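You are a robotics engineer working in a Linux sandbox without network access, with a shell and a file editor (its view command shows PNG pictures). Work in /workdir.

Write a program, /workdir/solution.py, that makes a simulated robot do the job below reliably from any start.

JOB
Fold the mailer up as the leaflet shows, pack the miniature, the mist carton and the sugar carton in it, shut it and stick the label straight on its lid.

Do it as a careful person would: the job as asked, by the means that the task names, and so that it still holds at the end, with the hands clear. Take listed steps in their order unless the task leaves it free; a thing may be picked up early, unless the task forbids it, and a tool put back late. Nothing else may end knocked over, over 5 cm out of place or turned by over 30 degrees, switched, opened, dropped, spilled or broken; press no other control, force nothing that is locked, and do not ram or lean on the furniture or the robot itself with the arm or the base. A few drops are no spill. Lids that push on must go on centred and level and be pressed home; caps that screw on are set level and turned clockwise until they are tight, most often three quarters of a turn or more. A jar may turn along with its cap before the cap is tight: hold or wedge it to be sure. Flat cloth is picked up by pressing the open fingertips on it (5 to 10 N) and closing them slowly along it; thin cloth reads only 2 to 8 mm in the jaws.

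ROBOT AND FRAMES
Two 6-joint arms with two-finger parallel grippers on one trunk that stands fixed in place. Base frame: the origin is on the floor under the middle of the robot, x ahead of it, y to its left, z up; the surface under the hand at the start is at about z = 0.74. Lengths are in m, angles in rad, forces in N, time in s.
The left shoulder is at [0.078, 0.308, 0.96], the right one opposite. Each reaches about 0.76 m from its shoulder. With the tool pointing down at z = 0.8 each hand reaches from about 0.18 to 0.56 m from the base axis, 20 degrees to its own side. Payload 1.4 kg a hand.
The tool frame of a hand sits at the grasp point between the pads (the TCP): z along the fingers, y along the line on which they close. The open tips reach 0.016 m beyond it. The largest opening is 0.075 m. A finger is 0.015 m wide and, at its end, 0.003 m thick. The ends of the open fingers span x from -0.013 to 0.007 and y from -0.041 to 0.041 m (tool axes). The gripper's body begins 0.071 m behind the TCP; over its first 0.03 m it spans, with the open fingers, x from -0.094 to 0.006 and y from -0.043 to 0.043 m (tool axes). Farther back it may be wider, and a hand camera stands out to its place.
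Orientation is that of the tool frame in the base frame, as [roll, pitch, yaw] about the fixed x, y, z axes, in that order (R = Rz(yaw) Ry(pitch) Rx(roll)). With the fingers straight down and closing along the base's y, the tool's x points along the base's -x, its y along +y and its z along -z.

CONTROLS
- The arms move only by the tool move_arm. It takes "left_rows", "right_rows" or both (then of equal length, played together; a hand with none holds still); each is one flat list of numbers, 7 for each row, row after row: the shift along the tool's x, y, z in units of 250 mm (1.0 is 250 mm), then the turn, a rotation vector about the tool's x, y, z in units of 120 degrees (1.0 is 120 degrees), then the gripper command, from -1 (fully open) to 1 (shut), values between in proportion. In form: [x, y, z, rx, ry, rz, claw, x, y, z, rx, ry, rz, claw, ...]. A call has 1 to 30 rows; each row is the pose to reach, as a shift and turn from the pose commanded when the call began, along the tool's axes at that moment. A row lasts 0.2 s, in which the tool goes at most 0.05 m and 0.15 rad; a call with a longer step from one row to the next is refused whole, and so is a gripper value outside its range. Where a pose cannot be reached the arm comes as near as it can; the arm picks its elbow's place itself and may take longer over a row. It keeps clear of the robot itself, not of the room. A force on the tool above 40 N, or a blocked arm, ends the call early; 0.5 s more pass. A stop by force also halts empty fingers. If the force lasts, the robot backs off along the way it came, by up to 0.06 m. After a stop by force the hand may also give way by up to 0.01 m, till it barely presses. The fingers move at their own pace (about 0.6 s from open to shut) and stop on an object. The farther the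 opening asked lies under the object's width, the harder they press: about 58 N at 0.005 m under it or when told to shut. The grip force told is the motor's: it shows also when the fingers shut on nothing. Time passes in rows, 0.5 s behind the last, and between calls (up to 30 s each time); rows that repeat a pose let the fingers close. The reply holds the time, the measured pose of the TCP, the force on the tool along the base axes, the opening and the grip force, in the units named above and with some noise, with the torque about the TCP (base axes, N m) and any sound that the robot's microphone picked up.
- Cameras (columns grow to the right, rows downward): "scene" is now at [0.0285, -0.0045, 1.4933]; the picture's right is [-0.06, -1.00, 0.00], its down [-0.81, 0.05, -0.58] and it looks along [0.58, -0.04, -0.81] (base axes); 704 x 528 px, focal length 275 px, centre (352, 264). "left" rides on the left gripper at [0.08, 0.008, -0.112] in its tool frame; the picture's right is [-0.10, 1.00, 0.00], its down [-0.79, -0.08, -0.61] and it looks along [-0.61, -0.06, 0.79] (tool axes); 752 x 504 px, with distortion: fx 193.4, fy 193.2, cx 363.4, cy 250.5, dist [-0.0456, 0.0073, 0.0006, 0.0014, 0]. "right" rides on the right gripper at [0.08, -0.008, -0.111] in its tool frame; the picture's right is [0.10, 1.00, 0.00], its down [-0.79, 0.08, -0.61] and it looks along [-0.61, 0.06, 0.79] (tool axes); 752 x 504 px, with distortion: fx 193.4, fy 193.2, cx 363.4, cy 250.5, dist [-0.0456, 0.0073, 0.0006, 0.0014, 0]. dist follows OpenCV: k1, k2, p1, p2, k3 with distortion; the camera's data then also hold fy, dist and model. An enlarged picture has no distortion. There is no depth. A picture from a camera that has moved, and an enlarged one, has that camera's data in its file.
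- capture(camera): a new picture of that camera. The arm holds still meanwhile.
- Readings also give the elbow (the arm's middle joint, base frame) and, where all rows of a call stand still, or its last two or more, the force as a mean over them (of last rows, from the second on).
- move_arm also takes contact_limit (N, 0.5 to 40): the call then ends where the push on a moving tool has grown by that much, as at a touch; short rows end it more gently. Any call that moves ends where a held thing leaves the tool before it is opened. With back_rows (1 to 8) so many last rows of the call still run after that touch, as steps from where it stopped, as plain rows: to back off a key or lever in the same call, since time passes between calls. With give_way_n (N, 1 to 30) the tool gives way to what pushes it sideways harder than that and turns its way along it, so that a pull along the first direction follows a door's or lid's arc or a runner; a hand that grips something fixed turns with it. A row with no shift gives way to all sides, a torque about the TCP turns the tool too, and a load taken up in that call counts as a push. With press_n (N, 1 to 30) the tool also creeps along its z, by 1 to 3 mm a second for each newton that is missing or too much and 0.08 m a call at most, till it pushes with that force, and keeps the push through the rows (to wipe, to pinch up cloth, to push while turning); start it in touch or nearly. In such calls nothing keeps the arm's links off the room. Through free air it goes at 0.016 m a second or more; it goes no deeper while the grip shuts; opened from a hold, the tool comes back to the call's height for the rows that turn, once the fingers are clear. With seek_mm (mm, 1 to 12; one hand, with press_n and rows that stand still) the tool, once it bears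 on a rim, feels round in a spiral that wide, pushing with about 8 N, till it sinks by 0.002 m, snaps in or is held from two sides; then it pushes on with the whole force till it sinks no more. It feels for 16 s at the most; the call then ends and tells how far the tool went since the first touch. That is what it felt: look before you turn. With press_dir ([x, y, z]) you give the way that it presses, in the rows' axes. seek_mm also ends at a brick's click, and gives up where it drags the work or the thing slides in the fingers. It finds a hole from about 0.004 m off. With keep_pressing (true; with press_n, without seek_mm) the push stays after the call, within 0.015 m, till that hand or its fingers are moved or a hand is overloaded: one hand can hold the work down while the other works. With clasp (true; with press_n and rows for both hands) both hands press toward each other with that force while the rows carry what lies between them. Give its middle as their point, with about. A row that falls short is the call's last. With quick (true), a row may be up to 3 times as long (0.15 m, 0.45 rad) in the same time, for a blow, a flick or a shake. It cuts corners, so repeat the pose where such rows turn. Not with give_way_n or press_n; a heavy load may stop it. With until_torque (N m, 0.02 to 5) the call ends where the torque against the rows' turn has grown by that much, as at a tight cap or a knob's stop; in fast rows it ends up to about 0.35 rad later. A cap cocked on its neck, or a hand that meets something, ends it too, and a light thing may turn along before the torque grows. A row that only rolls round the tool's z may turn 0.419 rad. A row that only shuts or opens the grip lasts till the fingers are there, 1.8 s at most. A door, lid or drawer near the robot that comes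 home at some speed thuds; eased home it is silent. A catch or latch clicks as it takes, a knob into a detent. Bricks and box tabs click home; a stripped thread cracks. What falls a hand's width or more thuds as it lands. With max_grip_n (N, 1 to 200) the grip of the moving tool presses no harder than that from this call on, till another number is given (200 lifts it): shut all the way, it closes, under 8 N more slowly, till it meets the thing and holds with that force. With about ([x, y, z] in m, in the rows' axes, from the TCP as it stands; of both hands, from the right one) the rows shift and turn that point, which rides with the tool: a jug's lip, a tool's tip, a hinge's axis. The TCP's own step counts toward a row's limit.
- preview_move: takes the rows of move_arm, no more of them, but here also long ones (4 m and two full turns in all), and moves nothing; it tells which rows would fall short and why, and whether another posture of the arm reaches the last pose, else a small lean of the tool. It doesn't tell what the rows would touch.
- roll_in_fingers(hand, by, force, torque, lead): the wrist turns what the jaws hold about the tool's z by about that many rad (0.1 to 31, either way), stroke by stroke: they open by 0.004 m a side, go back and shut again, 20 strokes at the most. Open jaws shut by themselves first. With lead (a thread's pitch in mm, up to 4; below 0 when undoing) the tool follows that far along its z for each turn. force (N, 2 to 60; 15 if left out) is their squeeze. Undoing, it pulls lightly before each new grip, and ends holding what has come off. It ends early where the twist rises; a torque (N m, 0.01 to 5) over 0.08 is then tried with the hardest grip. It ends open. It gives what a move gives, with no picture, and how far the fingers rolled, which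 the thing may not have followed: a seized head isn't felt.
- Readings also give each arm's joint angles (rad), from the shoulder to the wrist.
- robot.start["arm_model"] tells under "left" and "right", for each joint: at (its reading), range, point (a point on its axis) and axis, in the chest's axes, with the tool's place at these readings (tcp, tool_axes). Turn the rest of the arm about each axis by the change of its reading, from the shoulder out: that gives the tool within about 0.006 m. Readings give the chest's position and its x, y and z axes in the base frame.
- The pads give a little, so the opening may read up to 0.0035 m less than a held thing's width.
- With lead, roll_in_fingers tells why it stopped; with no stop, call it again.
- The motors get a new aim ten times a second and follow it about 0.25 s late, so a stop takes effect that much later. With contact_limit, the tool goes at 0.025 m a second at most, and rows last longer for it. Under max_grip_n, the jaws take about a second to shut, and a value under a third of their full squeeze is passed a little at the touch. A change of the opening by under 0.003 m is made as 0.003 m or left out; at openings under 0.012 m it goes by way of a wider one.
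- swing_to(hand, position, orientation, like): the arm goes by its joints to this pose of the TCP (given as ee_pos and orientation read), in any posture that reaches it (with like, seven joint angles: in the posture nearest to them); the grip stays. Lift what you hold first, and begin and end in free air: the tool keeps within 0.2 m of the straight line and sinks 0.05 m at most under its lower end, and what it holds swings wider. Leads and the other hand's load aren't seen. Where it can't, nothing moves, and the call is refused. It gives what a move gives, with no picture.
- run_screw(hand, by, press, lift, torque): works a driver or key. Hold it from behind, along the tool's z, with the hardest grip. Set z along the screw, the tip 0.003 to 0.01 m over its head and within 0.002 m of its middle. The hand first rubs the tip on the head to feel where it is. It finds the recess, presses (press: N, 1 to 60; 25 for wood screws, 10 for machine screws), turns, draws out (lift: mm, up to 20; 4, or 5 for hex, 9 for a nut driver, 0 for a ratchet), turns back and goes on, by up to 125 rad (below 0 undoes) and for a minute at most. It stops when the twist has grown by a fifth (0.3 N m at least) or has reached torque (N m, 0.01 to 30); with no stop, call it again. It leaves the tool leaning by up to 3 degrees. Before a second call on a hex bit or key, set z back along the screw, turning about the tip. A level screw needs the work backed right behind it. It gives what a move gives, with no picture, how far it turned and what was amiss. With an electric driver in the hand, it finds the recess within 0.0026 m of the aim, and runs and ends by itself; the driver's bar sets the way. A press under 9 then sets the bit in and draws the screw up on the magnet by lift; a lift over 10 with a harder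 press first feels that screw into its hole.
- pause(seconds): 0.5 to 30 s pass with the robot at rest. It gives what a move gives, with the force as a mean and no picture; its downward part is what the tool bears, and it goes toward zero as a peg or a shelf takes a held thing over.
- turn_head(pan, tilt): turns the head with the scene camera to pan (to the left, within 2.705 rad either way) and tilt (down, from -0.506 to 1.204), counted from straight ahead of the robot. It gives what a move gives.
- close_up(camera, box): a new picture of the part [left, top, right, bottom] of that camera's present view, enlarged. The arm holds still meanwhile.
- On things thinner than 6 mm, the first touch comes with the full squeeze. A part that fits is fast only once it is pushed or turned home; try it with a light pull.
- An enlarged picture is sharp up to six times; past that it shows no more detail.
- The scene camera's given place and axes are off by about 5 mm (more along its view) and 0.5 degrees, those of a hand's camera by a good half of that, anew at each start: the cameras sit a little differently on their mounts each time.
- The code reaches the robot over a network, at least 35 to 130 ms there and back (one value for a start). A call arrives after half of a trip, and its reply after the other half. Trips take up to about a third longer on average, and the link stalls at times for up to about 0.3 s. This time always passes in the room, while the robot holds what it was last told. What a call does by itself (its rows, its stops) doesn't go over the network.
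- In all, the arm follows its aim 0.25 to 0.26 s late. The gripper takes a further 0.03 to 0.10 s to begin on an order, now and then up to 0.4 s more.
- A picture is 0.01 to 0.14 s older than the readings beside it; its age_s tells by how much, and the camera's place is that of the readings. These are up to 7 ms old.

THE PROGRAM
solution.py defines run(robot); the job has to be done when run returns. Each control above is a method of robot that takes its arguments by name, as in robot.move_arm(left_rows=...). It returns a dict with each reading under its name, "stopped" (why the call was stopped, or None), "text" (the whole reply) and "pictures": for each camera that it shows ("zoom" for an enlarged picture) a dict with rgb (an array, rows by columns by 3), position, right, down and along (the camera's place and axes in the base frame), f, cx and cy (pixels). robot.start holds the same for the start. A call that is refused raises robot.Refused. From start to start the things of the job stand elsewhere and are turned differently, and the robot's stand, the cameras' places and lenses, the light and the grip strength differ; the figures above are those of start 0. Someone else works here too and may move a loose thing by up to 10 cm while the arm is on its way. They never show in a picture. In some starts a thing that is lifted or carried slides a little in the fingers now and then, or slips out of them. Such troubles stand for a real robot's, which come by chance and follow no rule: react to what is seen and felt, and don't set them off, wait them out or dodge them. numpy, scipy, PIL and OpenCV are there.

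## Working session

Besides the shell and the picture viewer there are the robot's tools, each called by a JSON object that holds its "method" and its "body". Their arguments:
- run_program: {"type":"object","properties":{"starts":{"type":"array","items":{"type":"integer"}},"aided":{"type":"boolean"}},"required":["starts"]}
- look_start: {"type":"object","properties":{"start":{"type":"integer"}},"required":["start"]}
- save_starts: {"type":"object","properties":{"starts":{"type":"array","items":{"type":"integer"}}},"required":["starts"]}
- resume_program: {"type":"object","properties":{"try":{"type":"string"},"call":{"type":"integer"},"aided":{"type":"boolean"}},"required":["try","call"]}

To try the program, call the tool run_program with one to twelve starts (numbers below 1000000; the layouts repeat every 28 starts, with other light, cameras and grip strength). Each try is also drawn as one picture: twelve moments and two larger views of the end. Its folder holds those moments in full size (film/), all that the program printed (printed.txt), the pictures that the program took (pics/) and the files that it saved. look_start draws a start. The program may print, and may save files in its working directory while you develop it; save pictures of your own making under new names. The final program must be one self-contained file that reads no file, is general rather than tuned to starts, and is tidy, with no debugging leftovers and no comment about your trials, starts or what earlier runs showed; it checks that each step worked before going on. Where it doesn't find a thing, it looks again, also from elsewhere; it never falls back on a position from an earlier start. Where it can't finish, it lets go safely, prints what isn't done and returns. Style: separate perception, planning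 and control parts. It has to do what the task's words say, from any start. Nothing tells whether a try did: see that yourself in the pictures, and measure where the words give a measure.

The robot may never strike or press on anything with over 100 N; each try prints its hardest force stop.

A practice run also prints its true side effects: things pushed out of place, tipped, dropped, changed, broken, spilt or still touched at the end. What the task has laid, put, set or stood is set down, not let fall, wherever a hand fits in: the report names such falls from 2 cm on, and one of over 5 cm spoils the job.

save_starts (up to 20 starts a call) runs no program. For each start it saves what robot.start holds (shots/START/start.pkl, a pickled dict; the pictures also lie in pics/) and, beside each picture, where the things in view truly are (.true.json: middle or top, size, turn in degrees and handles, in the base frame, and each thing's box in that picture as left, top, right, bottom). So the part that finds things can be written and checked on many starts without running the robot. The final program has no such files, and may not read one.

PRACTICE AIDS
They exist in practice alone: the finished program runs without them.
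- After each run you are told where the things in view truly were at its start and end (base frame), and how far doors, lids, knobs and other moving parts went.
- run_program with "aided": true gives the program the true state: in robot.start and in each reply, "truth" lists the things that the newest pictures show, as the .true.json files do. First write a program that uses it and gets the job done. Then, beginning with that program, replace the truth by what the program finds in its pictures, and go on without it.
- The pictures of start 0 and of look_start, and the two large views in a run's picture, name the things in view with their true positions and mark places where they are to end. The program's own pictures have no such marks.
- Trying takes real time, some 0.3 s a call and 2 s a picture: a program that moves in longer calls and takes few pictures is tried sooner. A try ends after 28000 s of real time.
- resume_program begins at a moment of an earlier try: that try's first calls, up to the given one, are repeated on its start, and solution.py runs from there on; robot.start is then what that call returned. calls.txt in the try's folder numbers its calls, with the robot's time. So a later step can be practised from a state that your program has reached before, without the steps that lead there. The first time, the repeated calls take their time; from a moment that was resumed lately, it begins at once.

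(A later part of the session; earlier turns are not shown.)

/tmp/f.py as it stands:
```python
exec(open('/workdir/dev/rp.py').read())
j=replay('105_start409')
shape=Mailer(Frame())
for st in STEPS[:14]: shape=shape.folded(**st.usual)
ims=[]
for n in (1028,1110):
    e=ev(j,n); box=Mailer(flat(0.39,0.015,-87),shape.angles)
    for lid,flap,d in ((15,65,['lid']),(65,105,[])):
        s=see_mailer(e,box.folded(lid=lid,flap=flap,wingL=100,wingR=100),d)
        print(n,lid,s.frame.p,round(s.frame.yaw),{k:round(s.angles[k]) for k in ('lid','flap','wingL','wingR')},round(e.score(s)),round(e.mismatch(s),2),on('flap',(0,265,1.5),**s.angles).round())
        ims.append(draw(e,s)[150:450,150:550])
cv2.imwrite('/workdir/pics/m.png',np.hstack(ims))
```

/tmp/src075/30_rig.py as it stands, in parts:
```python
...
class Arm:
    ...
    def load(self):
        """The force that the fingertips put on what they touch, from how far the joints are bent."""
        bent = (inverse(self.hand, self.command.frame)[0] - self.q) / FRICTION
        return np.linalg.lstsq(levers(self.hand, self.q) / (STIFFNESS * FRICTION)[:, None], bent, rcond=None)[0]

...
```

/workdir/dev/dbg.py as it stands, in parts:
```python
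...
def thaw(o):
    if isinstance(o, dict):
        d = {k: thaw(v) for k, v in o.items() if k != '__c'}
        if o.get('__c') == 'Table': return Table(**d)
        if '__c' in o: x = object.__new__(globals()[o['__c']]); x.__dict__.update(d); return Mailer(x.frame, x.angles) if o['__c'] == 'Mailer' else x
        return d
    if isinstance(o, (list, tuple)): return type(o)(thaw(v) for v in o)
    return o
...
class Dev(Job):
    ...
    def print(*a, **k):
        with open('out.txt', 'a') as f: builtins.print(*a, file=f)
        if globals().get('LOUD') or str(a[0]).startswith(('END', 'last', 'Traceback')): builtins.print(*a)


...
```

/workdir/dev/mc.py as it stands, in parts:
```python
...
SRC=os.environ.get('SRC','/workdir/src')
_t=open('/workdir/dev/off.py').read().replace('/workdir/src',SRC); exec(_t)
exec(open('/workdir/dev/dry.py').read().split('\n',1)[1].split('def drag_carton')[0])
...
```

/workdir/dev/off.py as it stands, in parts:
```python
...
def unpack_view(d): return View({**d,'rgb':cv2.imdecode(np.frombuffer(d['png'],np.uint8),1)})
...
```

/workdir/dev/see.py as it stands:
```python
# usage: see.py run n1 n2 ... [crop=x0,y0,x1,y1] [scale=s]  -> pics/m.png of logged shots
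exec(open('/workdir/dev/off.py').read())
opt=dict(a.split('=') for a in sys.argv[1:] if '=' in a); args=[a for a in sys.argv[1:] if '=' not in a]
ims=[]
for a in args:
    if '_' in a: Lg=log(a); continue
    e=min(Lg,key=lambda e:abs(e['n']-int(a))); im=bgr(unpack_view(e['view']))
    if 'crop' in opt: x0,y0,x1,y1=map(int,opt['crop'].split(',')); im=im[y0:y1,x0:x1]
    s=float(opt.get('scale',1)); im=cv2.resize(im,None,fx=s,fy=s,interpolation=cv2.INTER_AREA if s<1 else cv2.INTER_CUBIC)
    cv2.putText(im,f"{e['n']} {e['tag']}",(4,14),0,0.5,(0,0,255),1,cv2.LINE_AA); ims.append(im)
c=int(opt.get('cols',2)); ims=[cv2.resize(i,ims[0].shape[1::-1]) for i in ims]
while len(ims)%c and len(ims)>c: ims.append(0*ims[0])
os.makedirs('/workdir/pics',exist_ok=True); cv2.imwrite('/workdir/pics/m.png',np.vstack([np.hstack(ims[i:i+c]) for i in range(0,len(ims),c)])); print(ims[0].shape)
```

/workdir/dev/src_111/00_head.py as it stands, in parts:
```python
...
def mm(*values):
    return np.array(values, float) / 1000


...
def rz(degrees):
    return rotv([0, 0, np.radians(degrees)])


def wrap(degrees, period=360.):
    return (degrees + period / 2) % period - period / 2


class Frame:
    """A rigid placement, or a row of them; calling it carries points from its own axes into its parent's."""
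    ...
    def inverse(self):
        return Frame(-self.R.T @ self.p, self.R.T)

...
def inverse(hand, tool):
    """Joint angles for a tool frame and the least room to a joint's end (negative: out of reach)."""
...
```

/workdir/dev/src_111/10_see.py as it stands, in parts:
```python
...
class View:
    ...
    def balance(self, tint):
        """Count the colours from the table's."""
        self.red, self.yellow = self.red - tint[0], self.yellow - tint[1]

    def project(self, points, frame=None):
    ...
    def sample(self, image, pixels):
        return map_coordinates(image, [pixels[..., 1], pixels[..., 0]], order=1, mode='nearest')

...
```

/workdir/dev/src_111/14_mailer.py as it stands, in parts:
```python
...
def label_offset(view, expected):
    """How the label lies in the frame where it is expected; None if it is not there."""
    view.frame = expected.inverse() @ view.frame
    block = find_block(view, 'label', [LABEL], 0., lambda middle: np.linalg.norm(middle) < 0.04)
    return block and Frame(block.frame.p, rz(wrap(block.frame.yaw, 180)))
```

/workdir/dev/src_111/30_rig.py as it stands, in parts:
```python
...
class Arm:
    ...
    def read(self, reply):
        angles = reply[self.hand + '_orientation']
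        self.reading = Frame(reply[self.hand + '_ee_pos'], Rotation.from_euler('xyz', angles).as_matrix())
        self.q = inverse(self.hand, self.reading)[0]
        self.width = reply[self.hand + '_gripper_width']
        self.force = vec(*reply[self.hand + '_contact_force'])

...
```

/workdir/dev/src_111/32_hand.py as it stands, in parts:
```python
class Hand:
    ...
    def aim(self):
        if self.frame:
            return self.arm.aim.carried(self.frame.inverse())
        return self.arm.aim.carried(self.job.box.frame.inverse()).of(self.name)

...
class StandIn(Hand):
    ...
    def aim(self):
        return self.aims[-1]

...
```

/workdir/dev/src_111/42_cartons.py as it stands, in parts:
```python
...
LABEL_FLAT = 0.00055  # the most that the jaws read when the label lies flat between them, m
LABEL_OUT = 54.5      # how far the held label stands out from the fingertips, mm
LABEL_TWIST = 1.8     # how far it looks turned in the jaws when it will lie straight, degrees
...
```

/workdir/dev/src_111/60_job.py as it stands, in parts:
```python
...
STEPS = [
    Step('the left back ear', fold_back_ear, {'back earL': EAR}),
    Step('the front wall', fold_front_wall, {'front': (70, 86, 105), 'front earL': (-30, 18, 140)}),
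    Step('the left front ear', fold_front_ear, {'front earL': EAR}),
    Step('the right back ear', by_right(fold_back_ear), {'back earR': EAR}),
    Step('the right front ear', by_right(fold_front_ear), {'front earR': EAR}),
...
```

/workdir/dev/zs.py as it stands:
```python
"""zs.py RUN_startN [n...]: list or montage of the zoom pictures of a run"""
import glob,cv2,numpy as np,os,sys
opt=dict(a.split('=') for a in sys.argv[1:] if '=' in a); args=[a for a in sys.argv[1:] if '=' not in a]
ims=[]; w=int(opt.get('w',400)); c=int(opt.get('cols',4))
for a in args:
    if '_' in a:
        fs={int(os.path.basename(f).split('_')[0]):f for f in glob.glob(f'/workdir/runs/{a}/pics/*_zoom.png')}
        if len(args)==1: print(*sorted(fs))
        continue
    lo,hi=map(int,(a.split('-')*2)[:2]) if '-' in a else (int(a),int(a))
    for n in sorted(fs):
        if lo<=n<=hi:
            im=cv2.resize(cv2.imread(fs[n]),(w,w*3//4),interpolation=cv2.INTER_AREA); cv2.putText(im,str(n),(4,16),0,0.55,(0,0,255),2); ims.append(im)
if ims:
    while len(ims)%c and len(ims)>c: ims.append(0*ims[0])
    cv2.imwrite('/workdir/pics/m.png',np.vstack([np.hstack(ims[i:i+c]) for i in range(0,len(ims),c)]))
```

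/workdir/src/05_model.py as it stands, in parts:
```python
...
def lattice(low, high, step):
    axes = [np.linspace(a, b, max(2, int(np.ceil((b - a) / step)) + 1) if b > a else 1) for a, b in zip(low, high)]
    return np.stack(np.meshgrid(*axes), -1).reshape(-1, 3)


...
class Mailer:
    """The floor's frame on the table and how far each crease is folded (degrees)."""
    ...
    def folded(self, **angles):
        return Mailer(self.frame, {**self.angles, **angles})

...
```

{"method": "resume_program", "body": {"try": "112_start521", "call": 1515, "aided": true}}

```text
start 521: the program ran to its end; ended at 1824 s after 37 calls; force stops 0; side effects: none; picture: runs/114_start521/film.png
truly, at the start (base frame, m): mailer middle [0.29, -0.065, 0.741], turned -95.0 degrees; miniature middle [0.416, 0.206, 0.75], turned -114.0 degrees; mailer inside top [0.294, -0.065, 0.743], turned -95.0 degrees; mist carton middle [0.286, 0.259, 0.748], turned -9.0 degrees; sugar carton middle [0.22, 0.12, 0.748], turned 94.0 degrees; label middle [0.299, -0.44, 0.815], turned -81.0 degrees; mailer right back ear middle [0.359, -0.181, 0.741], turned to 0.0 degrees (shut 90.0, open 0.0); mailer right lid wing middle [0.438, -0.184, 0.741], turned to 0.0 degrees (shut 90.0, open 0.0); mailer right outer wall middle [0.279, -0.191, 0.741], turned to -0.0 degrees (shut 90.0, open 0.0); mailer right wall top middle [0.276, -0.228, 0.741], turned to -0.0 degrees (shut 90.0, open 0.0); mailer back wall middle [0.37, -0.072, 0.741], turned to -0.0 degrees (shut 90.0, open 0.0); mailer right inner wall middle [0.273, -0.264, 0.741], turned to -0.0 degrees (shut 90.0, open 0.0); mailer lid middle [0.448, -0.078, 0.741], turned to -0.0 degrees (shut 90.0, open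 0.0); mailer left outer wall middle [0.301, 0.062, 0.741], turned to -0.0 degrees (shut 90.0, open 0.0); mailer left wall top middle [0.304, 0.099, 0.741], turned to -0.0 degrees (shut 90.0, open 0.0); mailer left front ear middle [0.222, 0.052, 0.741], turned to -0.0 degrees (shut 90.0, open 0.0)
truly, at the end (base frame, m): mailer middle [0.416, -0.059, 0.741], turned -84.0 degrees; label middle [0.414, -0.064, 0.808], turned -84.0 degrees; label feeder middle [0.348, -0.432, 0.777], turned -81.0 degrees
truly, parts that move: mailer right back ear turns from 90 (shut) to 0 (open) degrees: 0 at the start, 0 to 163 on the way, 89.4 at the end; mailer right lid wing turns from 90 (shut) to 0 (open) degrees: 0 at the start, 0 to 172 on the way, 100.5 at the end; mailer right outer wall turns from 90 (shut) to 0 (open) degrees: -0 at the start, -0.1 to 90 on the way, 89.6 at the end; mailer right wall top turns from 90 (shut) to 0 (open) degrees: -0 at the start, -0.1 to 98.2 on the way, 82.8 at the end; mailer back wall turns from 90 (shut) to 0 (open) degrees: -0 at the start, -0 to 91.2 on the way, 91.1 at the end; mailer right inner wall turns from 90 (shut) to 0 (open) degrees: -0 at the start, -0 to 110.3 on the way, 96.5 at the end; mailer lid turns from 90 (shut) to 0 (open) degrees: -0 at the start, -46.6 to 91.5 on the way, 91.5 at the end; mailer left outer wall turns from 90 (shut) to 0 (open) degrees: -0 at the start, -4.4 to 90.4 on the way, 89.6 at the end
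last state 36 t 1823.8
```

```bash
cd /workdir; cp dev/sol_112.py solution.py; cat runs/114_start521/out.txt runs/114_start521/printed.txt 2>/dev/null | cut -c1-420; ls runs/114_start521/pics | grep png | tr '\n' ' '
```

```text
 2 obs moved 2,-9,1
before [ 0.0047 -0.0009  0.    ] -1.0550614980264612 {'name': 'label', 'centre': [0.414, -0.064, 0.809], 'size': [0.048, 0.066, 0.0], 'yaw': -84.0, 'tilt': 3, 'foot_top_z': [0.807, 0.81]}
-24 [0.0002 0.0008 0.0001] [-0.1  1.   6.4]
-24 [ 0.0043 -0.0016  0.    ] -1.0037976964311923 {'name': 'label', 'centre': [0.414, -0.064, 0.808], 'size': [0.048, 0.066, 0.0], 'yaw': -84.0, 'tilt': 3, 'foot_top_z': [0.806, 0.81]}
-30 [-0.      0.0006  0.0004] [0.  0.8 7.1]
-30 [ 0.0043 -0.0015  0.    ] -0.8185668397377128 {'name': 'label', 'centre': [0.414, -0.064, 0.808], 'size': [0.048, 0.066, 0.0], 'yaw': -84.0, 'tilt': 3, 'foot_top_z': [0.806, 0.81]}
last state 36 t 1823.8
last state 36 t 1823.8
1582_zoom.png 1583_scene.png 1584_zoom.png 1585_zoom.png 1590_zoom.png 1591_left.png 1604_zoom.png 1605_zoom.png 1614_zoom.png 1615_zoom.png 
```

```bash
cd /workdir && python3 dev/zs.py 114_start521 1585 1590 1605 1615 w=704 cols=2; cat > /tmp/a.py <<'E'
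import glob,pickle,os
for r in sorted(glob.glob('/workdir/runs/1[01][019]_start*')):
    f=sorted(glob.glob(r+'/log0*.pkl'))
    if not f: continue
    e=pickle.load(open(f[-1],'rb'))[-1]; t=e['T'].get('label')
    if t and e['step']==14: print(os.path.basename(r),t['tilt'],t['foot_top_z'],t['centre'][2],end=' ; ')
E
python3 /tmp/a.py
```

```text
109_start154 3 [0.807, 0.81] 0.808 ; 109_start312 37 [0.814, 0.855] 0.835 ; 109_start405 3 [0.806, 0.81] 0.808 ; 109_start409 3 [0.807, 0.81] 0.808 ; 109_start412 3 [0.808, 0.81] 0.809 ; 109_start428 3 [0.807, 0.81] 0.808 ; 109_start429 3 [0.807, 0.81] 0.808 ; 109_start430 3 [0.807, 0.81] 0.808 ; 109_start432 3 [0.806, 0.81] 0.808 ; 109_start434 3 [0.806, 0.81] 0.808 ; 109_start435 3 [0.806, 0.81] 0.808 ; 110_start154 3 [0.806, 0.81] 0.808 ; 110_start312 3 [0.806, 0.81] 0.808 ; 110_start409 3 [0.807, 0.81] 0.808 ; 110_start436 3 [0.806, 0.81] 0.808 ; 110_start437 3 [0.806, 0.81] 0.808 ; 110_start438 3 [0.806, 0.81] 0.808 ; 110_start439 3 [0.806, 0.81] 0.808 ; 110_start440 3 [0.807, 0.81] 0.808 ; 110_start441 3 [0.807, 0.81] 0.808 ; 110_start442 3 [0.806, 0.81] 0.808 ; 111_start417 3 [0.806, 0.81] 0.808 ; 111_start443 3 [0.806, 0.81] 0.808 ; 111_start444 3 [0.806, 0.81] 0.808 ; 111_start445 3 [0.806, 0.81] 0.808 ; 111_start446 3 [0.806, 0.81] 0.808 ; 111_start447 3 [0.807, 0.81] 0.809 ; 111_start454 3 [0.806, 0.81] 0.808 ; 111_start455 3 [0.806, 0.81] 0.808 ; 111_start457 3 [0.806, 0.81] 0.808 ; 111_start459 3 [0.807, 0.81] 0.808 ; 111_start471 3 [0.806, 0.81] 0.808 ; 111_start499 3 [0.806, 0.81] 0.808 ; 
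```

View /workdir/pics/m.png

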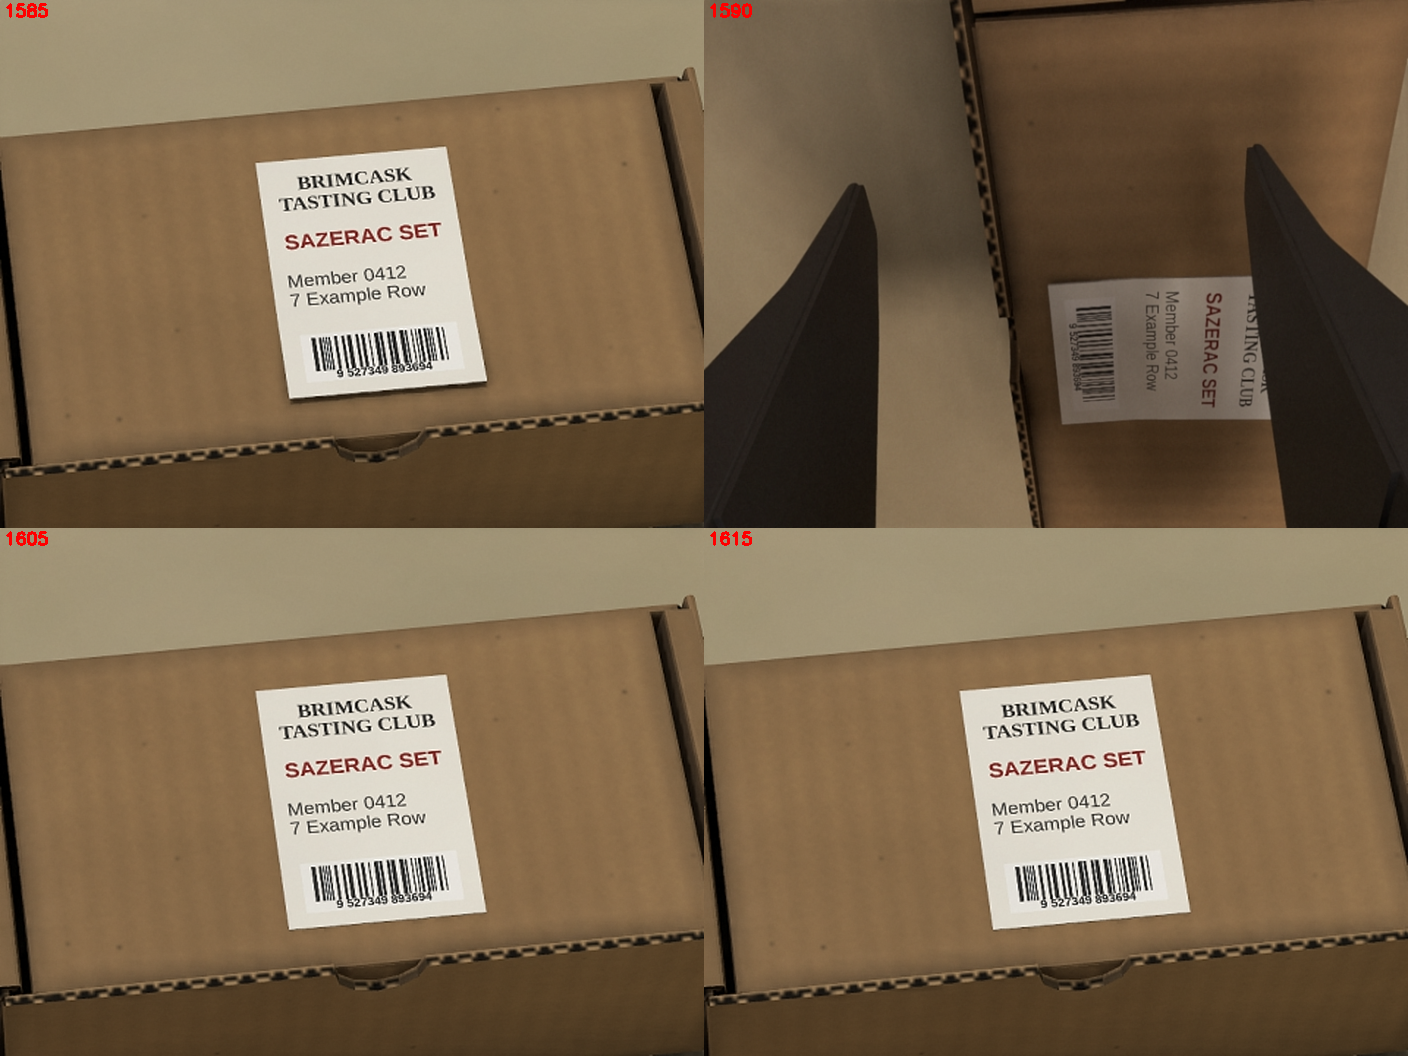

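```bash
cd /workdir && sed -n 333,338p src/40_fold.py; grep -n "def light" -B1 -A4 src/10_see.py; cat > /tmp/a.py <<'E'
exec(open('/workdir/dev/rp.py').read())
def dark(view,box):
    o=label_offset(view,box.frame@Frame(mm(0,0,69)))
    if o is None: return None
    out=[]
    for s in (-1,1):
        rows=[np.median(view.sample(view.light,view.project(o(lattice(mm(-20,s*y,0),mm(20,s*y,0),0.001))))) for y in np.arange(31,38.1,0.5)]
        ref=np.median(view.sample(view.light,view.project(o(lattice(mm(-60,s*33,0),mm(-30,s*33,0),0.001)))))
        out.append(round(float(min(rows)/ref),2))
    return out
sh=Mailer(Frame())
for st in STEPS: sh=sh.folded(**st.usual)
for r in sorted(glob.glob('/workdir/runs/1[01][0149]_start*')):
    f=sorted(glob.glob(r+'/log0*.pkl'))
    if not f: continue
    Lg=pickle.load(open(f[-1],'rb'))
    for e in (Lg if '114' in r else Lg[-1:]):
        t=e['T'].get('label')
        if t and (e['step']==14 or '114' in r):
            v=unpack_view(e['view']); b=thaw(e['seen'])
            v.balance(e['tint'])
            print(os.path.basename(r),t['foot_top_z'][0],t['centre'][2],dark(v,b))
E
python3 /tmp/a.py | paste - - | cut -c1-150
```

```text
def press_lid(hand):
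    hand.follow([on_lid(lid, 3, 72, 7) for lid in (76, 83, 90)], 5)
    hand.go(on_lid(90, 3, 72, 12), on_lid(90, 3, 72, 18), speed=0.04)
    hand.job.note('home', hand)
    hand.lift_off()

109_start154 0.807 0.808 [1.01, 1.0]	109_start312 0.814 0.835 None
109_start405 0.806 0.808 [1.0, 0.98]	109_start409 0.807 0.808 [1.01, 0.96]
109_start412 0.808 0.809 [0.89, 0.94]	109_start428 0.807 0.808 [1.01, 1.01]
109_start429 0.807 0.808 [1.0, 0.96]	109_start430 0.807 0.808 [1.03, 0.98]
109_start432 0.806 0.808 [1.0, 0.99]	109_start434 0.806 0.808 [1.02, 1.0]
109_start435 0.806 0.808 [0.99, 0.98]	110_start154 0.806 0.808 [0.95, 1.02]
110_start312 0.806 0.808 [1.01, 1.02]	110_start409 0.807 0.808 [1.02, 1.0]
110_start436 0.806 0.808 [1.01, 1.0]	110_start437 0.806 0.808 [1.01, 0.99]
110_start438 0.806 0.808 [1.01, 1.0]	110_start439 0.806 0.808 [0.95, 1.02]
110_start440 0.807 0.808 [1.03, 1.01]	110_start441 0.807 0.808 [1.01, 0.97]
110_start442 0.806 0.808 [1.01, 1.0]	111_start417 0.806 0.808 [0.99, 0.99]
111_start443 0.806 0.808 [1.02, 1.01]	111_start444 0.806 0.808 [0.98, 1.0]
111_start445 0.806 0.808 [1.0, 0.99]	111_start446 0.806 0.808 [0.95, 1.0]
111_start447 0.807 0.809 [0.94, 0.94]	111_start454 0.806 0.808 [0.73, 1.0]
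111_start455 0.806 0.808 [1.02, 1.01]	111_start457 0.806 0.808 [1.02, 1.0]
111_start459 0.807 0.808 [1.02, 0.99]	111_start471 0.806 0.808 [0.99, 1.0]
111_start499 0.806 0.808 [0.96, 0.97]	114_start521 0.807 0.809 [0.76, 1.0]
114_start521 0.806 0.808 [1.0, 1.0]	114_start521 0.806 0.808 [1.0, 1.0]
```

```bash
cd /workdir && python3 dev/see.py 109_start412 9999 111_start447 9999 111_start454 9999 crop=270,230,440,390 scale=3 cols=3
```

```text
(480, 510, 3)
```

View /workdir/pics/m.png

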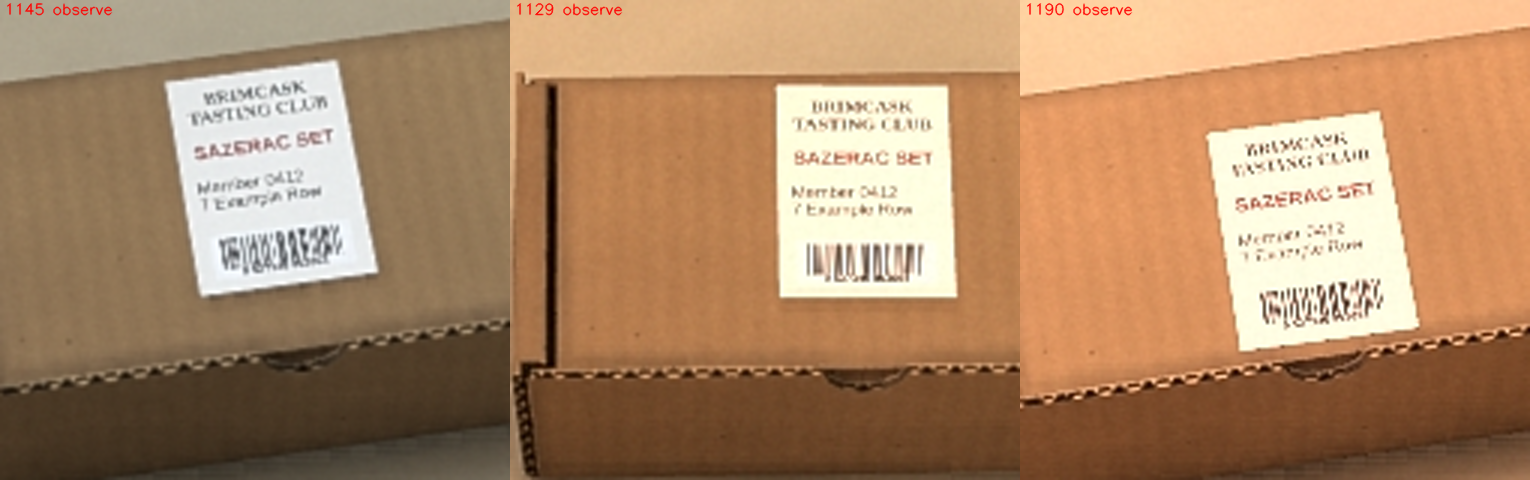

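```bash
cd /workdir && grep -n "^def at_label" -A6 src/20_poses.py; grep -n "^def find_label" -A26 src/12_things.py; grep -n "^def find_block" -A26 src/12_things.py; cat > /tmp/a.py <<'E'
exec(open('/workdir/dev/off.py').read())
r1=lambda v:' '.join(f'{x:5.1f}' for x in v)
for r in sorted(glob.glob('/workdir/runs/1[01][019]_start*')+glob.glob('/workdir/runs/098_start*')):
    f=sorted(glob.glob(r+'/log0*.pkl'))
    if not f: continue
    Lg=[e for g in f[-2:] for e in pickle.load(open(g,'rb')) if e['step']==14]
    if len(Lg)<3: continue
    end=Lg[-1]; C=thaw(end['C'])
    def rel(e):
        t=e['T'].get('label'); b=thaw(e['true'])
        if not t or not b: return None
        d=b.frame.inverse()@C@Frame(t['centre'],rz(t['yaw'])); return np.r_[1000*d.p,wrap(d.yaw,180),t['tilt']]
    H=[e for e in Lg if e['tag']=='observe' and rel(e) is not None and rel(e)[2]>90 and abs(rel(e)[0])<50]
    if not H or rel(end) is None: continue
    h=H[-1]; d=thaw(h['true']).frame.inverse()@thaw(h['seen']).frame; m=thaw(h['true']).frame.inverse()@thaw(end['true']).frame
    held=[l for l in open(r+'/out.txt') if 'held label' in l] if os.path.exists(r+'/out.txt') else []
    s=re.findall(r'-?\d+\.\d*(?:e-?\d+)?',held[-1].split('label')[1]) if held else []
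    print(os.path.basename(r).replace('_start','_'),'end',r1(rel(end)[[0,1,3]]),'| held',r1(rel(h)),'| seen',r1([1000*float(s[0]),1000*float(s[1]),float(s[-1])]) if s else None,'| boxerr',r1([*1000*d.p[:2],d.yaw]),'| moved',r1(1000*m.p[:2]))
E
python3 /tmp/a.py
```

```text
204:def at_label(y, z, tilt, width, skew):
205-    """The lower fingertip of the right hand, which comes from the label's free end."""
206-    return pose(vec(0, y, z) + width / 2 * vec(0, cos(tilt), sin(tilt)), (skew, 0), 180, width).tilted(tilt)
207-
208-
209-def on_shut_lid(x, y, up=0., down=0.):
210-    return pose((x, y, 70 + up), (35, -15), 0, 0, -down * UP)
73:def find_label(view):
74-    """The label's frame on its feeder, y toward the end that lies on it; or None."""
75-    def light(points):
76-        return np.median(view.sample(view.light, view.project(points)))
77-
78-    def on_dark(middle):
79-        return min(light(middle + mm(45 * cos(a), 45 * sin(a), 0)[None]) for a in range(0, 360, 45)) < 0.62 * light(middle[None])
80-
81-    def grey_share(frame):
82-        return np.mean(view.yellow[view.covered(feeder_under(frame).corners)] < -0.08)
83-
84-    block = find_block(view, 'label', [LABEL], TABLE + FEEDER[2], on_dark)
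85-    if block is None:
86-        return None
87-    frame = max((block.frame, block.frame @ Frame(R=rz(180))), key=grey_share)
88-    return frame if light(frame(lattice(mm(-45, 45, 0), mm(45, 100, 0), 0.01))) < 0.7 * light(frame.p[None]) else None
89-
90-
91-def find_table(view, blank, feeder):
92-    """How far the bare table reaches round the blank."""
93-    bare = (view.light > 60) & (view.yellow < 0.06) & (view.red < 0.04)
94-    bare &= np.where(view.glaring, view.yellow > -0.1, (view.yellow > -0.06) & (view.red > -0.04))
95-    on_it = view.covered(feeder.corners, *(Mailer(blank).outline(name) for name in PANELS))
96-    bare |= cv2.dilate(on_it.astype(np.uint8), np.ones((9, 9))) > 0
97-    xs = Table.AHEAD
98-    bare, seen = view.rectified(bare.astype(np.uint8), Frame([0, 0, TABLE]), xs, Table.ACROSS)
99-    patches = cv2.connectedComponents(cv2.morphologyEx(bare & seen, cv2.MORPH_OPEN, np.ones((3, 3))))[1]
56:def find_block(view, name, sizes, base, allowed):
57-    """The best match for a thing, resting in one of these ways, among the patches of its colour; or None."""
58-    best = (0.72, None)
59-    for outline in patch_outlines(view, name, base):
60-        ground = view.cast(outline, base)
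61-        if 0.4 < cv2.contourArea(np.float32(ground[:, :2])) / (sizes[0][0] * sizes[0][1]) < 4 and allowed(ground.mean(0)):
62-            for k, size in enumerate(sizes):
63-                match, block = fit_block(view, outline, size, base)
64-                best = max(best, (match - 0.05 * (k > 0), block), key=lambda pair: pair[0])
65-    return best[1]
66-
67-
68-def find_carton(view, name, allowed):
69-    length, width, height = CARTONS[name]
70-    return find_block(view, name, [(length, width, height), (length, height, width)], TABLE, allowed)
71-
72-
73-def find_label(view):
74-    """The label's frame on its feeder, y toward the end that lies on it; or None."""
75-    def light(points):
76-        return np.median(view.sample(view.light, view.project(points)))
77-
78-    def on_dark(middle):
79-        return min(light(middle + mm(45 * cos(a), 45 * sin(a), 0)[None]) for a in range(0, 360, 45)) < 0.62 * light(middle[None])
80-
81-    def grey_share(frame):
82-        return np.mean(view.yellow[view.covered(feeder_under(frame).corners)] < -0.08)
098_288 end   6.8  -2.6  -1.0 | held   5.2   1.6 108.0   0.0  32.0 | seen   3.0 -10.5   1.3 | boxerr   0.7  -3.4  -0.7 | moved   1.0  -0.1
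098_291 end   4.9  -1.3  -0.0 | held   3.3   3.8 115.0  -0.0  31.0 | seen   2.7   0.1   0.4 | boxerr   0.2  -1.4   0.2 | moved   0.0   0.0
098_297 end   5.3   1.1  -0.0 | held   5.0   5.2 113.0   1.0  32.0 | seen   3.4   0.9   0.7 | boxerr   2.4  -2.5  -0.0 | moved   0.8  -1.2
098_308 end   6.3   4.7   0.0 | held   6.5   6.6 106.0   0.0  32.0 | seen   4.9  -4.3   1.0 | boxerr   0.8  -3.5  -0.1 | moved  -0.1  -1.0
098_309 end   0.9  -1.1   0.0 | held   1.1   0.9 112.0   1.0  31.0 | seen  -1.4  -6.3   1.8 | boxerr   1.4  -2.1  -0.6 | moved   0.9  -1.1
098_312 end   3.4   1.2  -1.0 | held   2.8   6.5 111.0   0.0  31.0 | seen   1.2  -0.6   1.1 | boxerr  -0.0  -2.1  -0.5 | moved   0.0   0.0
098_313 end   2.2   1.8   0.0 | held   1.3   3.9 110.0   0.0  31.0 | seen  -0.1  -5.7   0.9 | boxerr   0.8  -1.9  -0.6 | moved   1.0  -0.1
098_314 end   1.5  -5.2   1.0 | held  -0.1  -1.0 113.0   1.0  31.0 | seen  -1.1  -9.4   3.0 | boxerr   0.7  -2.7  -0.6 | moved   0.0   0.0
098_316 end   2.6   2.5  -1.0 | held   2.5   6.6 109.0  -1.0  32.0 | seen  -0.7   1.1   0.3 | boxerr   1.4  -3.7  -0.3 | moved   0.7  -1.2
098_322 end   2.5   1.3   0.0 | held   3.0   6.4 113.0   0.0  32.0 | seen   1.5   4.4   1.2 | boxerr   1.4  -3.6   0.2 | moved   0.7  -1.2
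098_325 end   6.2   1.3  -1.0 | held   5.7   5.3 114.0   0.0  32.0 | seen   3.8   1.8   0.7 | boxerr   2.7  -1.9  -0.8 | moved   1.0  -0.1
098_326 end   3.2   2.8   1.0 | held   2.5   5.8 112.0   0.0  31.0 | seen   0.8   0.3   1.1 | boxerr   0.0  -2.7  -0.3 | moved   0.9  -1.1
109_154 end   0.6   4.0   0.0 | held   0.2   7.1 109.0   0.0  31.0 | seen  -0.0   1.7   0.9 | boxerr  -0.1  -3.0  -0.1 | moved  -0.2  -1.0
109_312 end  -0.9  12.7  -1.0 | held  -0.9  12.7  95.0  -1.0  37.0 | seen  -0.8   5.1   0.9 | boxerr   5.6  -7.8  -5.3 | moved   0.0   0.0
109_405 end   5.0  -1.0  -0.0 | held   5.0   3.0 113.0  -0.0  32.0 | seen   3.5  -2.5   1.2 | boxerr   2.8  -1.1   0.4 | moved   1.0   0.0
109_409 end   3.4   4.7  -1.0 | held   0.5   6.0 108.0   0.0  32.0 | seen   0.3  -2.1   0.8 | boxerr   0.7  -1.4  -0.6 | moved   0.0   0.0
109_412 end  -0.0   6.1   0.0 | held  -1.0   6.2 109.0   1.0  31.0 | seen  -2.4  -0.3   1.6 | boxerr   0.6  -2.2   0.5 | moved   0.0   0.0
109_428 end   2.1   2.9  -1.0 | held   0.2   6.0 110.0  -1.0  32.0 | seen  -1.3  -2.1   0.8 | boxerr   1.4  -2.3  -0.5 | moved   0.9  -2.0
109_429 end  -1.1   5.0   0.0 | held  -0.0   9.0 108.0  -0.0  31.0 | seen  -0.3  -0.2   0.3 | boxerr   1.8  -1.8  -0.6 | moved   1.0  -1.0
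109_430 end   1.0   4.0  -1.0 | held   1.0   7.0 109.0  -0.0  31.0 | seen   0.5  -0.3   0.3 | boxerr   1.1  -2.6   0.1 | moved   1.0  -1.0
109_432 end  -1.1  -0.9   0.0 | held  -2.9   2.2 113.0   0.0  30.0 | seen  -4.0  -4.6   0.8 | boxerr   0.4  -1.7  -0.4 | moved   0.9  -1.1
109_434 end   4.0  -0.6   0.0 | held   2.8   4.6 112.0  -1.0  31.0 | seen   1.9  -0.8   0.2 | boxerr  -0.1  -2.9  -0.2 | moved  -0.2  -1.0
109_435 end   2.0   1.0   0.0 | held   3.1   4.9 115.0   1.0  31.0 | seen   3.9   0.2   0.6 | boxerr  -0.5  -2.3  -0.2 | moved  -0.0  -1.0
110_154 end   3.5  -4.5   0.0 | held   2.0  -0.2 111.0   0.0  33.0 | seen  -0.3  -8.5   1.3 | boxerr   1.6  -2.8   0.4 | moved   4.7  -2.6
110_312 end   1.5   2.8   0.0 | held   2.8   6.7 109.0  -1.0  32.0 | seen   0.9  -0.6  -0.5 | boxerr   1.0  -2.7  -0.3 | moved  33.3  -8.1
110_409 end   6.0   0.9  -1.0 | held   3.1   4.9 111.0   0.0  32.0 | seen   2.5  -1.7   0.4 | boxerr   1.3  -1.4  -0.5 | moved  19.9  -5.3
110_436 end   2.0  -0.1   0.0 | held   1.2   5.0 111.0   0.0  31.0 | seen   1.0  -5.0   0.6 | boxerr   1.7  -0.3  -0.2 | moved   4.9  -2.2
110_437 end   0.1   1.0   1.0 | held   5.3   5.7 113.0   0.0  32.0 | seen   5.2   1.0  -0.3 | boxerr   0.8  -2.0   0.0 | moved   8.8  -3.5
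110_438 end   3.0   0.1  -1.0 | held   2.9   4.1 110.0   0.0  32.0 | seen   0.7  -4.6   1.4 | boxerr   0.9  -2.0  -0.2 | moved  26.1  -4.5
110_439 end   2.1  -3.9  -1.0 | held   3.0   1.1 112.0  -1.0  31.0 | seen   0.9  -9.6   0.7 | boxerr   0.3  -1.2  -1.1 | moved  11.1  -4.8
110_440 end  -1.6   2.3   0.0 | held  -0.4   8.2 111.0   0.0  31.0 | seen  -1.2   2.0   0.9 | boxerr   0.9  -1.7   0.2 | moved   1.0  -0.2
110_441 end   3.8   5.1   1.0 | held   3.7   8.1 102.0   1.0  31.0 | seen   1.6  -6.9   2.1 | boxerr   2.0  -1.7  -0.5 | moved   1.1  -2.0
110_442 end   1.7  -1.4   0.0 | held  -0.6   2.2 111.0   0.0  32.0 | seen  -2.4  -5.0   2.0 | boxerr   1.5  -3.6   0.0 | moved   7.2  -4.6
111_417 end   2.0   0.9  -1.0 | held   1.2   3.9 113.0  -1.0  32.0 | seen   1.4  -0.7   0.3 | boxerr  -0.6  -1.5  -0.2 | moved   0.9  -1.1
111_443 end   3.1   2.9   0.0 | held   2.1   5.0 108.0   0.0  31.0 | seen   1.8  -3.7   1.3 | boxerr   0.1  -2.7  -0.1 | moved  20.9  -6.4
111_444 end  -0.3  -2.0   0.0 | held  -0.7   2.1 111.0   1.0  32.0 | seen  -0.6  -7.5   1.2 | boxerr   0.1  -1.2  -0.2 | moved  36.8  -3.5
111_445 end   3.3   1.4   0.0 | held   2.5   2.6 110.0   0.0  31.0 | seen   0.8  -6.2   0.7 | boxerr   1.4  -2.0  -0.7 | moved   0.8  -1.2
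111_446 end   2.7  -2.4  -1.0 | held   2.1   0.7 110.0  -1.0  32.0 | seen   0.1  -9.5   0.4 | boxerr   1.4  -1.7  -0.0 | moved   0.7  -2.1
111_447 end   2.1   8.0  -1.0 | held   2.2  11.0 106.0  -1.0  32.0 | seen   1.8   3.5   0.0 | boxerr  -0.4  -1.6  -0.0 | moved  22.9  -4.4
111_454 end   2.7  -8.5  -1.0 | held  -1.3  -1.8 111.0   2.0  32.0 | seen  -1.8 -13.9   3.0 | boxerr   0.8  -1.2  -0.2 | moved  26.1  -1.1
111_455 end   2.0  -0.1   0.0 | held   2.1   4.0 111.0   0.0  31.0 | seen   1.3  -4.5   0.5 | boxerr  -0.4  -2.7  -0.2 | moved  24.8 -13.4
111_457 end   6.0  -0.7  -2.0 | held   4.9   1.3 108.0  -1.0  32.0 | seen   3.7 -10.5  -0.2 | boxerr   1.4  -1.8  -0.2 | moved  18.2  -4.1
111_459 end  -0.9   3.0   2.0 | held   7.2   6.8 114.0  -1.0  32.0 | seen   5.4   2.6  -1.3 | boxerr   1.6  -0.1  -0.2 | moved   6.9  -2.2
111_471 end   2.8  -1.5  -1.0 | held   1.2   0.8 108.0   0.0  32.0 | seen   1.1 -10.0   2.0 | boxerr  -0.7  -2.6   0.2 | moved   1.8  -1.3
111_499 end   6.4  -4.2  -1.0 | held   7.1  -0.2 108.0   0.0  32.0 | seen   5.5 -11.6   1.7 | boxerr   0.6  -2.6   0.1 | moved  19.9  -2.5
```

```bash
cd /workdir && for f in 20_poses 30_rig 32_hand 40_fold 42_cartons; do diff dev/src_109/$f.py src/$f.py; done; sed -n 284,332p src/40_fold.py; tail -8 runs/111_start444/out.txt | cut -c1-200
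```

```text
152,154c152,154
< def inside_side(z, out, down=0.):
<     """One fingertip low on the rolled inner wall, the other clear of the outer one."""
<     return pose((83, 6, z), (-6, 20), 90, 32, out * OUT - down * UP, -OUT)
---
> def inside_side(z, out, down=0., slant=0.):
>     """One fingertip low on the rolled inner wall, the other clear of the outer one. Its outward push may slant to the front."""
>     return pose((83, 6, z), (-6, 20), 90, 32, out * (OUT - slant * BACK) - down * UP, -OUT)
189c189
<     """The rear fingertip on the lid."""
---
>     """The rear fingertip pushes squarely on the lid, while the front one holds the flap back."""
191c191
<     return pose(place, (12, lean), 0, width, back * BACK - force * UP, BACK)
---
>     return pose(place, (12, lean), 0, width, back * BACK - force * vec(0, cos(lid), sin(lid)), BACK)
160,161c160,163
< def roll_side(hand, holder):
<     """Roll the inner wall over the ears, push its foot out and draw it down. Gives whether its tab has clicked."""
---
> def roll_side(hand, holder, slant):
>     """Roll the inner wall over the ears, push its foot out and draw it down. Gives whether its tab has clicked.
> 
>     The push slants away from where the mailer is held, so as not to turn it."""
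164c166
<     hand.go(inside_side(25, 6, -2), speed=0.03)
---
>     hand.go(inside_side(25, 6, -2, slant), speed=0.03)
168d169
<     hand.job.box = hand.job.box.folded(**{panel + hand.side: 90 for panel in ('outer', 'top', 'inner')})
170c171
<         hand.go(inside_side(25, force, 10 - force), speed=0.03)
---
>         hand.go(inside_side(25, force, 10 - force, slant), speed=0.03)
172c173
<         hand.go(inside_side(22, force, force - 4), speed=0.03)
---
>         hand.go(inside_side(22, force, force - 4, slant), speed=0.03)
175,176d175
<         if force > 15:
<             hand.job.observe()
180a180
>     hand.job.observe(**{panel + hand.side: 90 for panel in ('outer', 'top', 'inner')})
214c214
<     clicked = roll_side(hand, holder)
---
>     clicked = roll_side(hand, holder, 0.15)
233c233
<     clicked = roll_side(hand, holder)
---
>     clicked = roll_side(hand, holder, 0)
319,321c319,326
<     hand.go(on_lid(63, 20, 52, 5, 2.5), speed=0.04)
<     hand.job.note('astride', hand)
<     hand.go(on_lid(65, 3, 52, 6), on_lid(67, 3, 72, 6), speed=0.04)
---
>     for force in (6, 9, 12):
>         hand.go(on_lid(65, 16, 50, force, 4.5), speed=0.04)
>         hand.job.note('astride', hand)
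>         if hand.lag[2] > -0.003:
>             break
>     else:
>         raise Trouble('the lid does not go down')
>     hand.go(on_lid(69, 3, 50, 6, 1), on_lid(70, 3, 72, 6), speed=0.04)
329,338c334,337
<     """Push the lid home, once more if the fingertip slides off its place."""
<     for _ in range(2):
<         hand.follow([on_lid(lid, 3, 72, 7) for lid in (76, 83, 90)], 5)
<         hand.go(on_lid(90, 3, 72, 12), on_lid(90, 3, 72, 18), speed=0.04)
<         hand.job.note('home', hand)
<         home = np.linalg.norm(hand.lag) < 0.012
<         hand.lift_off()
<         if home:
<             break
<         hand.go(on_lid(55, 3, 72, 0), speed=0.06)
---
>     hand.follow([on_lid(lid, 3, 72, 7) for lid in (76, 83, 90)], 5)
>     hand.go(on_lid(90, 3, 72, 12), on_lid(90, 3, 72, 18), speed=0.04)
>     hand.job.note('home', hand)
>     hand.lift_off()


def hold_by_side(hand):
    """Hold the box down by the top of its side wall, out of the way of the lid's wing."""
    for x in (86.5, 83.5, 80.5):
        hand.hover(on_side_top(x, 30))
        hand.go(on_side_top(x, 6), speed=0.06)
        hand.settle()
        hand.go(on_side_top(x, 0, 3), speed=0.04)
        for force in (7, 13, 20):
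            hand.go(on_side_top(x, 0, force), speed=0.04)
            hand.job.note(f'side top {force}', hand)
            if hand.lag[2] > 0.014:
                break
        else:
            hand.rig.brace = hand.name
            return
        hand.go(on_side_top(x + 30, 0, force), on_side_top(x + 30), on_side_top(x + 30, 30), speed=0.06)
    raise Trouble('the fingers slip off the side wall')


def shut_lid(hand, holder):
    """Fold the flap in, bring it down behind the front wall with the jaws astride it and the lid, and press the lid home."""
    hold_by_side(holder)
    hand.job.observe()
    lid, flap = hand.job.box.angles['lid'], max(hand.job.box.angles['flap'], 45)
    start = over_flap(lid, flap, 12)
    hand.reach(start.shifted(mm(30, 0, 40)))
    hand.go(start)
    way = [over_flap(max(lid, a), b) for a, b in ((lid, flap), (0, 68), (15, 80), (25, 95), (28, 106)) if b >= flap]
    way += [over_flap(a, 115, width=52) for a in np.linspace(np.clip(lid, 30, 40), 62, 5)]
    hand.follow(way, 4)
    hand.job.note('tucked', hand)
    if np.linalg.norm(hand.lag) > 0.018:
        raise Trouble('the flap does not go in')
    for force in (6, 9, 12):
        hand.go(on_lid(65, 16, 50, force, 4.5), speed=0.04)
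        hand.job.note('astride', hand)
        if hand.lag[2] > -0.003:
            break
    else:
        raise Trouble('the lid does not go down')
    hand.go(on_lid(69, 3, 50, 6, 1), on_lid(70, 3, 72, 6), speed=0.04)
    hand.job.note('67', hand)
    holder.lift_off()
    holder.go(on_side_top(120, 30), speed=0.06)
    press_lid(hand)


 1039 park wL=100 
== 14 the label state1045 t=1118
 1066 obs wL~90 wR~90
#1067 held label (array([-0.0006, -0.0075,  0.    ]), np.float64(1.2251563796002216))
 1101 park |37,-2,1
 1105 obs moved 37,-3,1
#1105 label (array([ 0.   , -0.003,  0.   ]), np.float64(-0.7925549392149662))
last state 1105 t 1187.9
```

```bash
cd /workdir && cat > /tmp/a.py <<'E'
exec(open('/workdir/dev/off.py').read())
for r in ('111_start444','110_start312','109_start428','110_start409','109_start409'):
    Lg=[e for g in sorted(glob.glob(f'/workdir/runs/{r}/log0*.pkl'))[-2:] for e in pickle.load(open(g,'rb')) if e['step']==14]
    for e in Lg:
        b=thaw(e['true']); arms=thaw(e['arms']); B=thaw(Lg[0]['true']).frame.inverse()
        print(r,e['n'],e['tag'],((B@b.frame).p*1000).round(),[(h[0],(B(a.aim.tips)*1000).round().tolist(),a.aim.push.round(1).tolist()) for h,a in arms.items()])
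E
python3 /tmp/a.py; sed -n 1064,1106p runs/111_start444/calls.txt | grep -v preview | tr '\n' ';'; echo; tail -42 runs/109_start428/calls.txt | grep -v preview | tr '\n' ';'; diff dev/src_109/60_job.py src/60_job.py | head -70
```

```text
111_start444 1066 observe [0. 0. 0.] [('l', [-523.0, -79.0, 249.0], [0.0, 0.0, 0.0]), ('r', [0.0, -12.0, 125.0], [0.0, 0.0, 0.0])]
111_start444 1086 park [ 1. -0.  0.] [('l', [0.0, 12.0, 70.0], [0.0, 0.0, -5.0]), ('r', [60.0, -42.0, 130.0], [0.0, 0.0, 0.0])]
111_start444 1101 park [37. -4.  0.] [('l', [15.0, -25.0, 104.0], [0.0, 0.0, 0.0]), ('r', [499.0, -215.0, 243.0], [0.0, 0.0, 0.0])]
111_start444 1105 observe [37. -4.  0.] [('l', [-523.0, -79.0, 249.0], [0.0, 0.0, 0.0]), ('r', [499.0, -215.0, 243.0], [0.0, 0.0, 0.0])]
110_start312 1015 observe [0. 0. 0.] [('l', [-513.0, -97.0, 247.0], [0.0, 0.0, 0.0]), ('r', [1.0, -14.0, 125.0], [0.0, 0.0, 0.0])]
110_start312 1035 park [ 2. -0.  0.] [('l', [1.0, 10.0, 70.0], [0.0, 0.0, -5.0]), ('r', [62.0, -44.0, 130.0], [0.0, 0.0, 0.0])]
110_start312 1050 park [33. -8.  0.] [('l', [16.0, -27.0, 104.0], [0.0, 0.0, 0.0]), ('r', [489.0, -210.0, 242.0], [0.0, 0.0, 0.0])]
110_start312 1054 observe [33. -8.  0.] [('l', [-513.0, -97.0, 247.0], [0.0, 0.0, 0.0]), ('r', [489.0, -210.0, 242.0], [0.0, 0.0, 0.0])]
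109_start428 1079 observe [0. 0. 0.] [('l', [-566.0, -155.0, 251.0], [0.0, 0.0, 0.0]), ('r', [1.0, -14.0, 125.0], [0.0, 0.0, 0.0])]
109_start428 1099 park [ 1. -2.  0.] [('l', [2.0, 11.0, 70.0], [0.0, 0.0, -5.0]), ('r', [61.0, -44.0, 130.0], [0.0, 0.0, 0.0])]
109_start428 1114 park [ 1. -2.  0.] [('l', [16.0, -26.0, 104.0], [0.0, 0.0, 0.0]), ('r', [498.0, -179.0, 241.0], [0.0, 0.0, 0.0])]
109_start428 1117 observe [ 1. -2.  0.] [('l', [-566.0, -155.0, 251.0], [0.0, 0.0, 0.0]), ('r', [498.0, -179.0, 241.0], [0.0, 0.0, 0.0])]
110_start409 1186 observe [0. 0. 0.] [('l', [-500.0, -146.0, 244.0], [0.0, 0.0, 0.0]), ('r', [1.0, -12.0, 125.0], [0.0, 0.0, 0.0])]
110_start409 1206 park [ 2. -0.  0.] [('l', [1.0, 12.0, 70.0], [0.0, 0.0, -5.0]), ('r', [61.0, -43.0, 130.0], [0.0, 0.0, 0.0])]
110_start409 1221 park [20. -5.  0.] [('l', [16.0, -25.0, 104.0], [0.0, 0.0, 0.0]), ('r', [540.0, -167.0, 241.0], [0.0, 0.0, 0.0])]
110_start409 1224 observe [20. -5.  0.] [('l', [-500.0, -146.0, 244.0], [0.0, 0.0, 0.0]), ('r', [540.0, -167.0, 241.0], [0.0, 0.0, 0.0])]
109_start409 1240 observe [0. 0. 0.] [('l', [-511.0, -110.0, 243.0], [0.0, 0.0, 0.0]), ('r', [0.0, -13.0, 125.0], [0.0, 0.0, 0.0])]
109_start409 1260 park [0. 0. 0.] [('l', [1.0, 12.0, 70.0], [0.0, 0.0, -5.0]), ('r', [60.0, -43.0, 130.0], [0.0, 0.0, 0.0])]
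109_start409 1275 park [0. 0. 0.] [('l', [15.0, -26.0, 104.0], [0.0, 0.0, 0.0]), ('r', [526.0, -204.0, 242.0], [0.0, 0.0, 0.0])]
109_start409 1278 observe [0. 0. 0.] [('l', [-511.0, -110.0, 243.0], [0.0, 0.0, 0.0]), ('r', [526.0, -204.0, 242.0], [0.0, 0.0, 0.0])]
1065 1137.3 s move_arm;1066 1137.4 s close_up;1067 1137.8 s close_up;1069 1138.8 s move_arm;1071 1139.7 s move_arm;1073 1140.5 s move_arm;1075 1142.5 s move_arm;1077 1146.8 s move_arm;1079 1148.0 s move_arm;1081 1149.4 s move_arm;1083 1151.2 s move_arm;1085 1152.6 s move_arm;1086 1152.7 s close_up;1088 1159.4 s move_arm;1090 1160.3 s move_arm;1092 1167.0 s move_arm;1094 1173.6 s move_arm;1096 1180.2 s move_arm;1098 1181.9 s move_arm;1100 1183.1 s move_arm;1101 1183.2 s close_up;1103 1187.9 s move_arm;1104 1188.0 s close_up;1105 1188.2 s close_up;
1076 1147.2 s move_arm;1078 1152.7 s move_arm;1079 1152.8 s close_up;1080 1153.0 s close_up;1082 1154.0 s move_arm;1084 1154.8 s move_arm;1086 1155.8 s move_arm;1088 1157.8 s move_arm;1090 1164.0 s move_arm;1092 1165.3 s move_arm;1094 1166.7 s move_arm;1096 1168.5 s move_arm;1098 1170.0 s move_arm;1099 1170.0 s close_up;1101 1176.7 s move_arm;1103 1178.0 s move_arm;1105 1184.7 s move_arm;1107 1191.5 s move_arm;1109 1198.2 s move_arm;1111 1199.8 s move_arm;1113 1201.1 s move_arm;1114 1201.1 s close_up;1116 1207.2 s move_arm;1117 1207.3 s close_up;48,49c48,56
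<         expected = job.box
<         if lid_is_down(job.observe(**self.usual), job.box):
---
>         """A lid that has been tucked in but stands ajar is pressed again."""
>         expected, hand = job.box, job.hands[1]
>         view = job.observe(**self.usual)
>         if expected.shut and front_shows(view, job.box) and not lid_is_down(view, job.box):
>             hand.reach(on_lid(40, 3, 72, 0))
>             press_lid(hand)
>             hand.park()
>             view = job.observe()
>         if lid_is_down(view, job.box):
314c321
<             stays = np.allclose(places[0].p, self.box.frame.p) and np.allclose(places[0].R, self.box.frame.R)
---
>             stays = way_between(places[0], self.box.frame) < max(0.001, 0.004 * (moves - 5))
```

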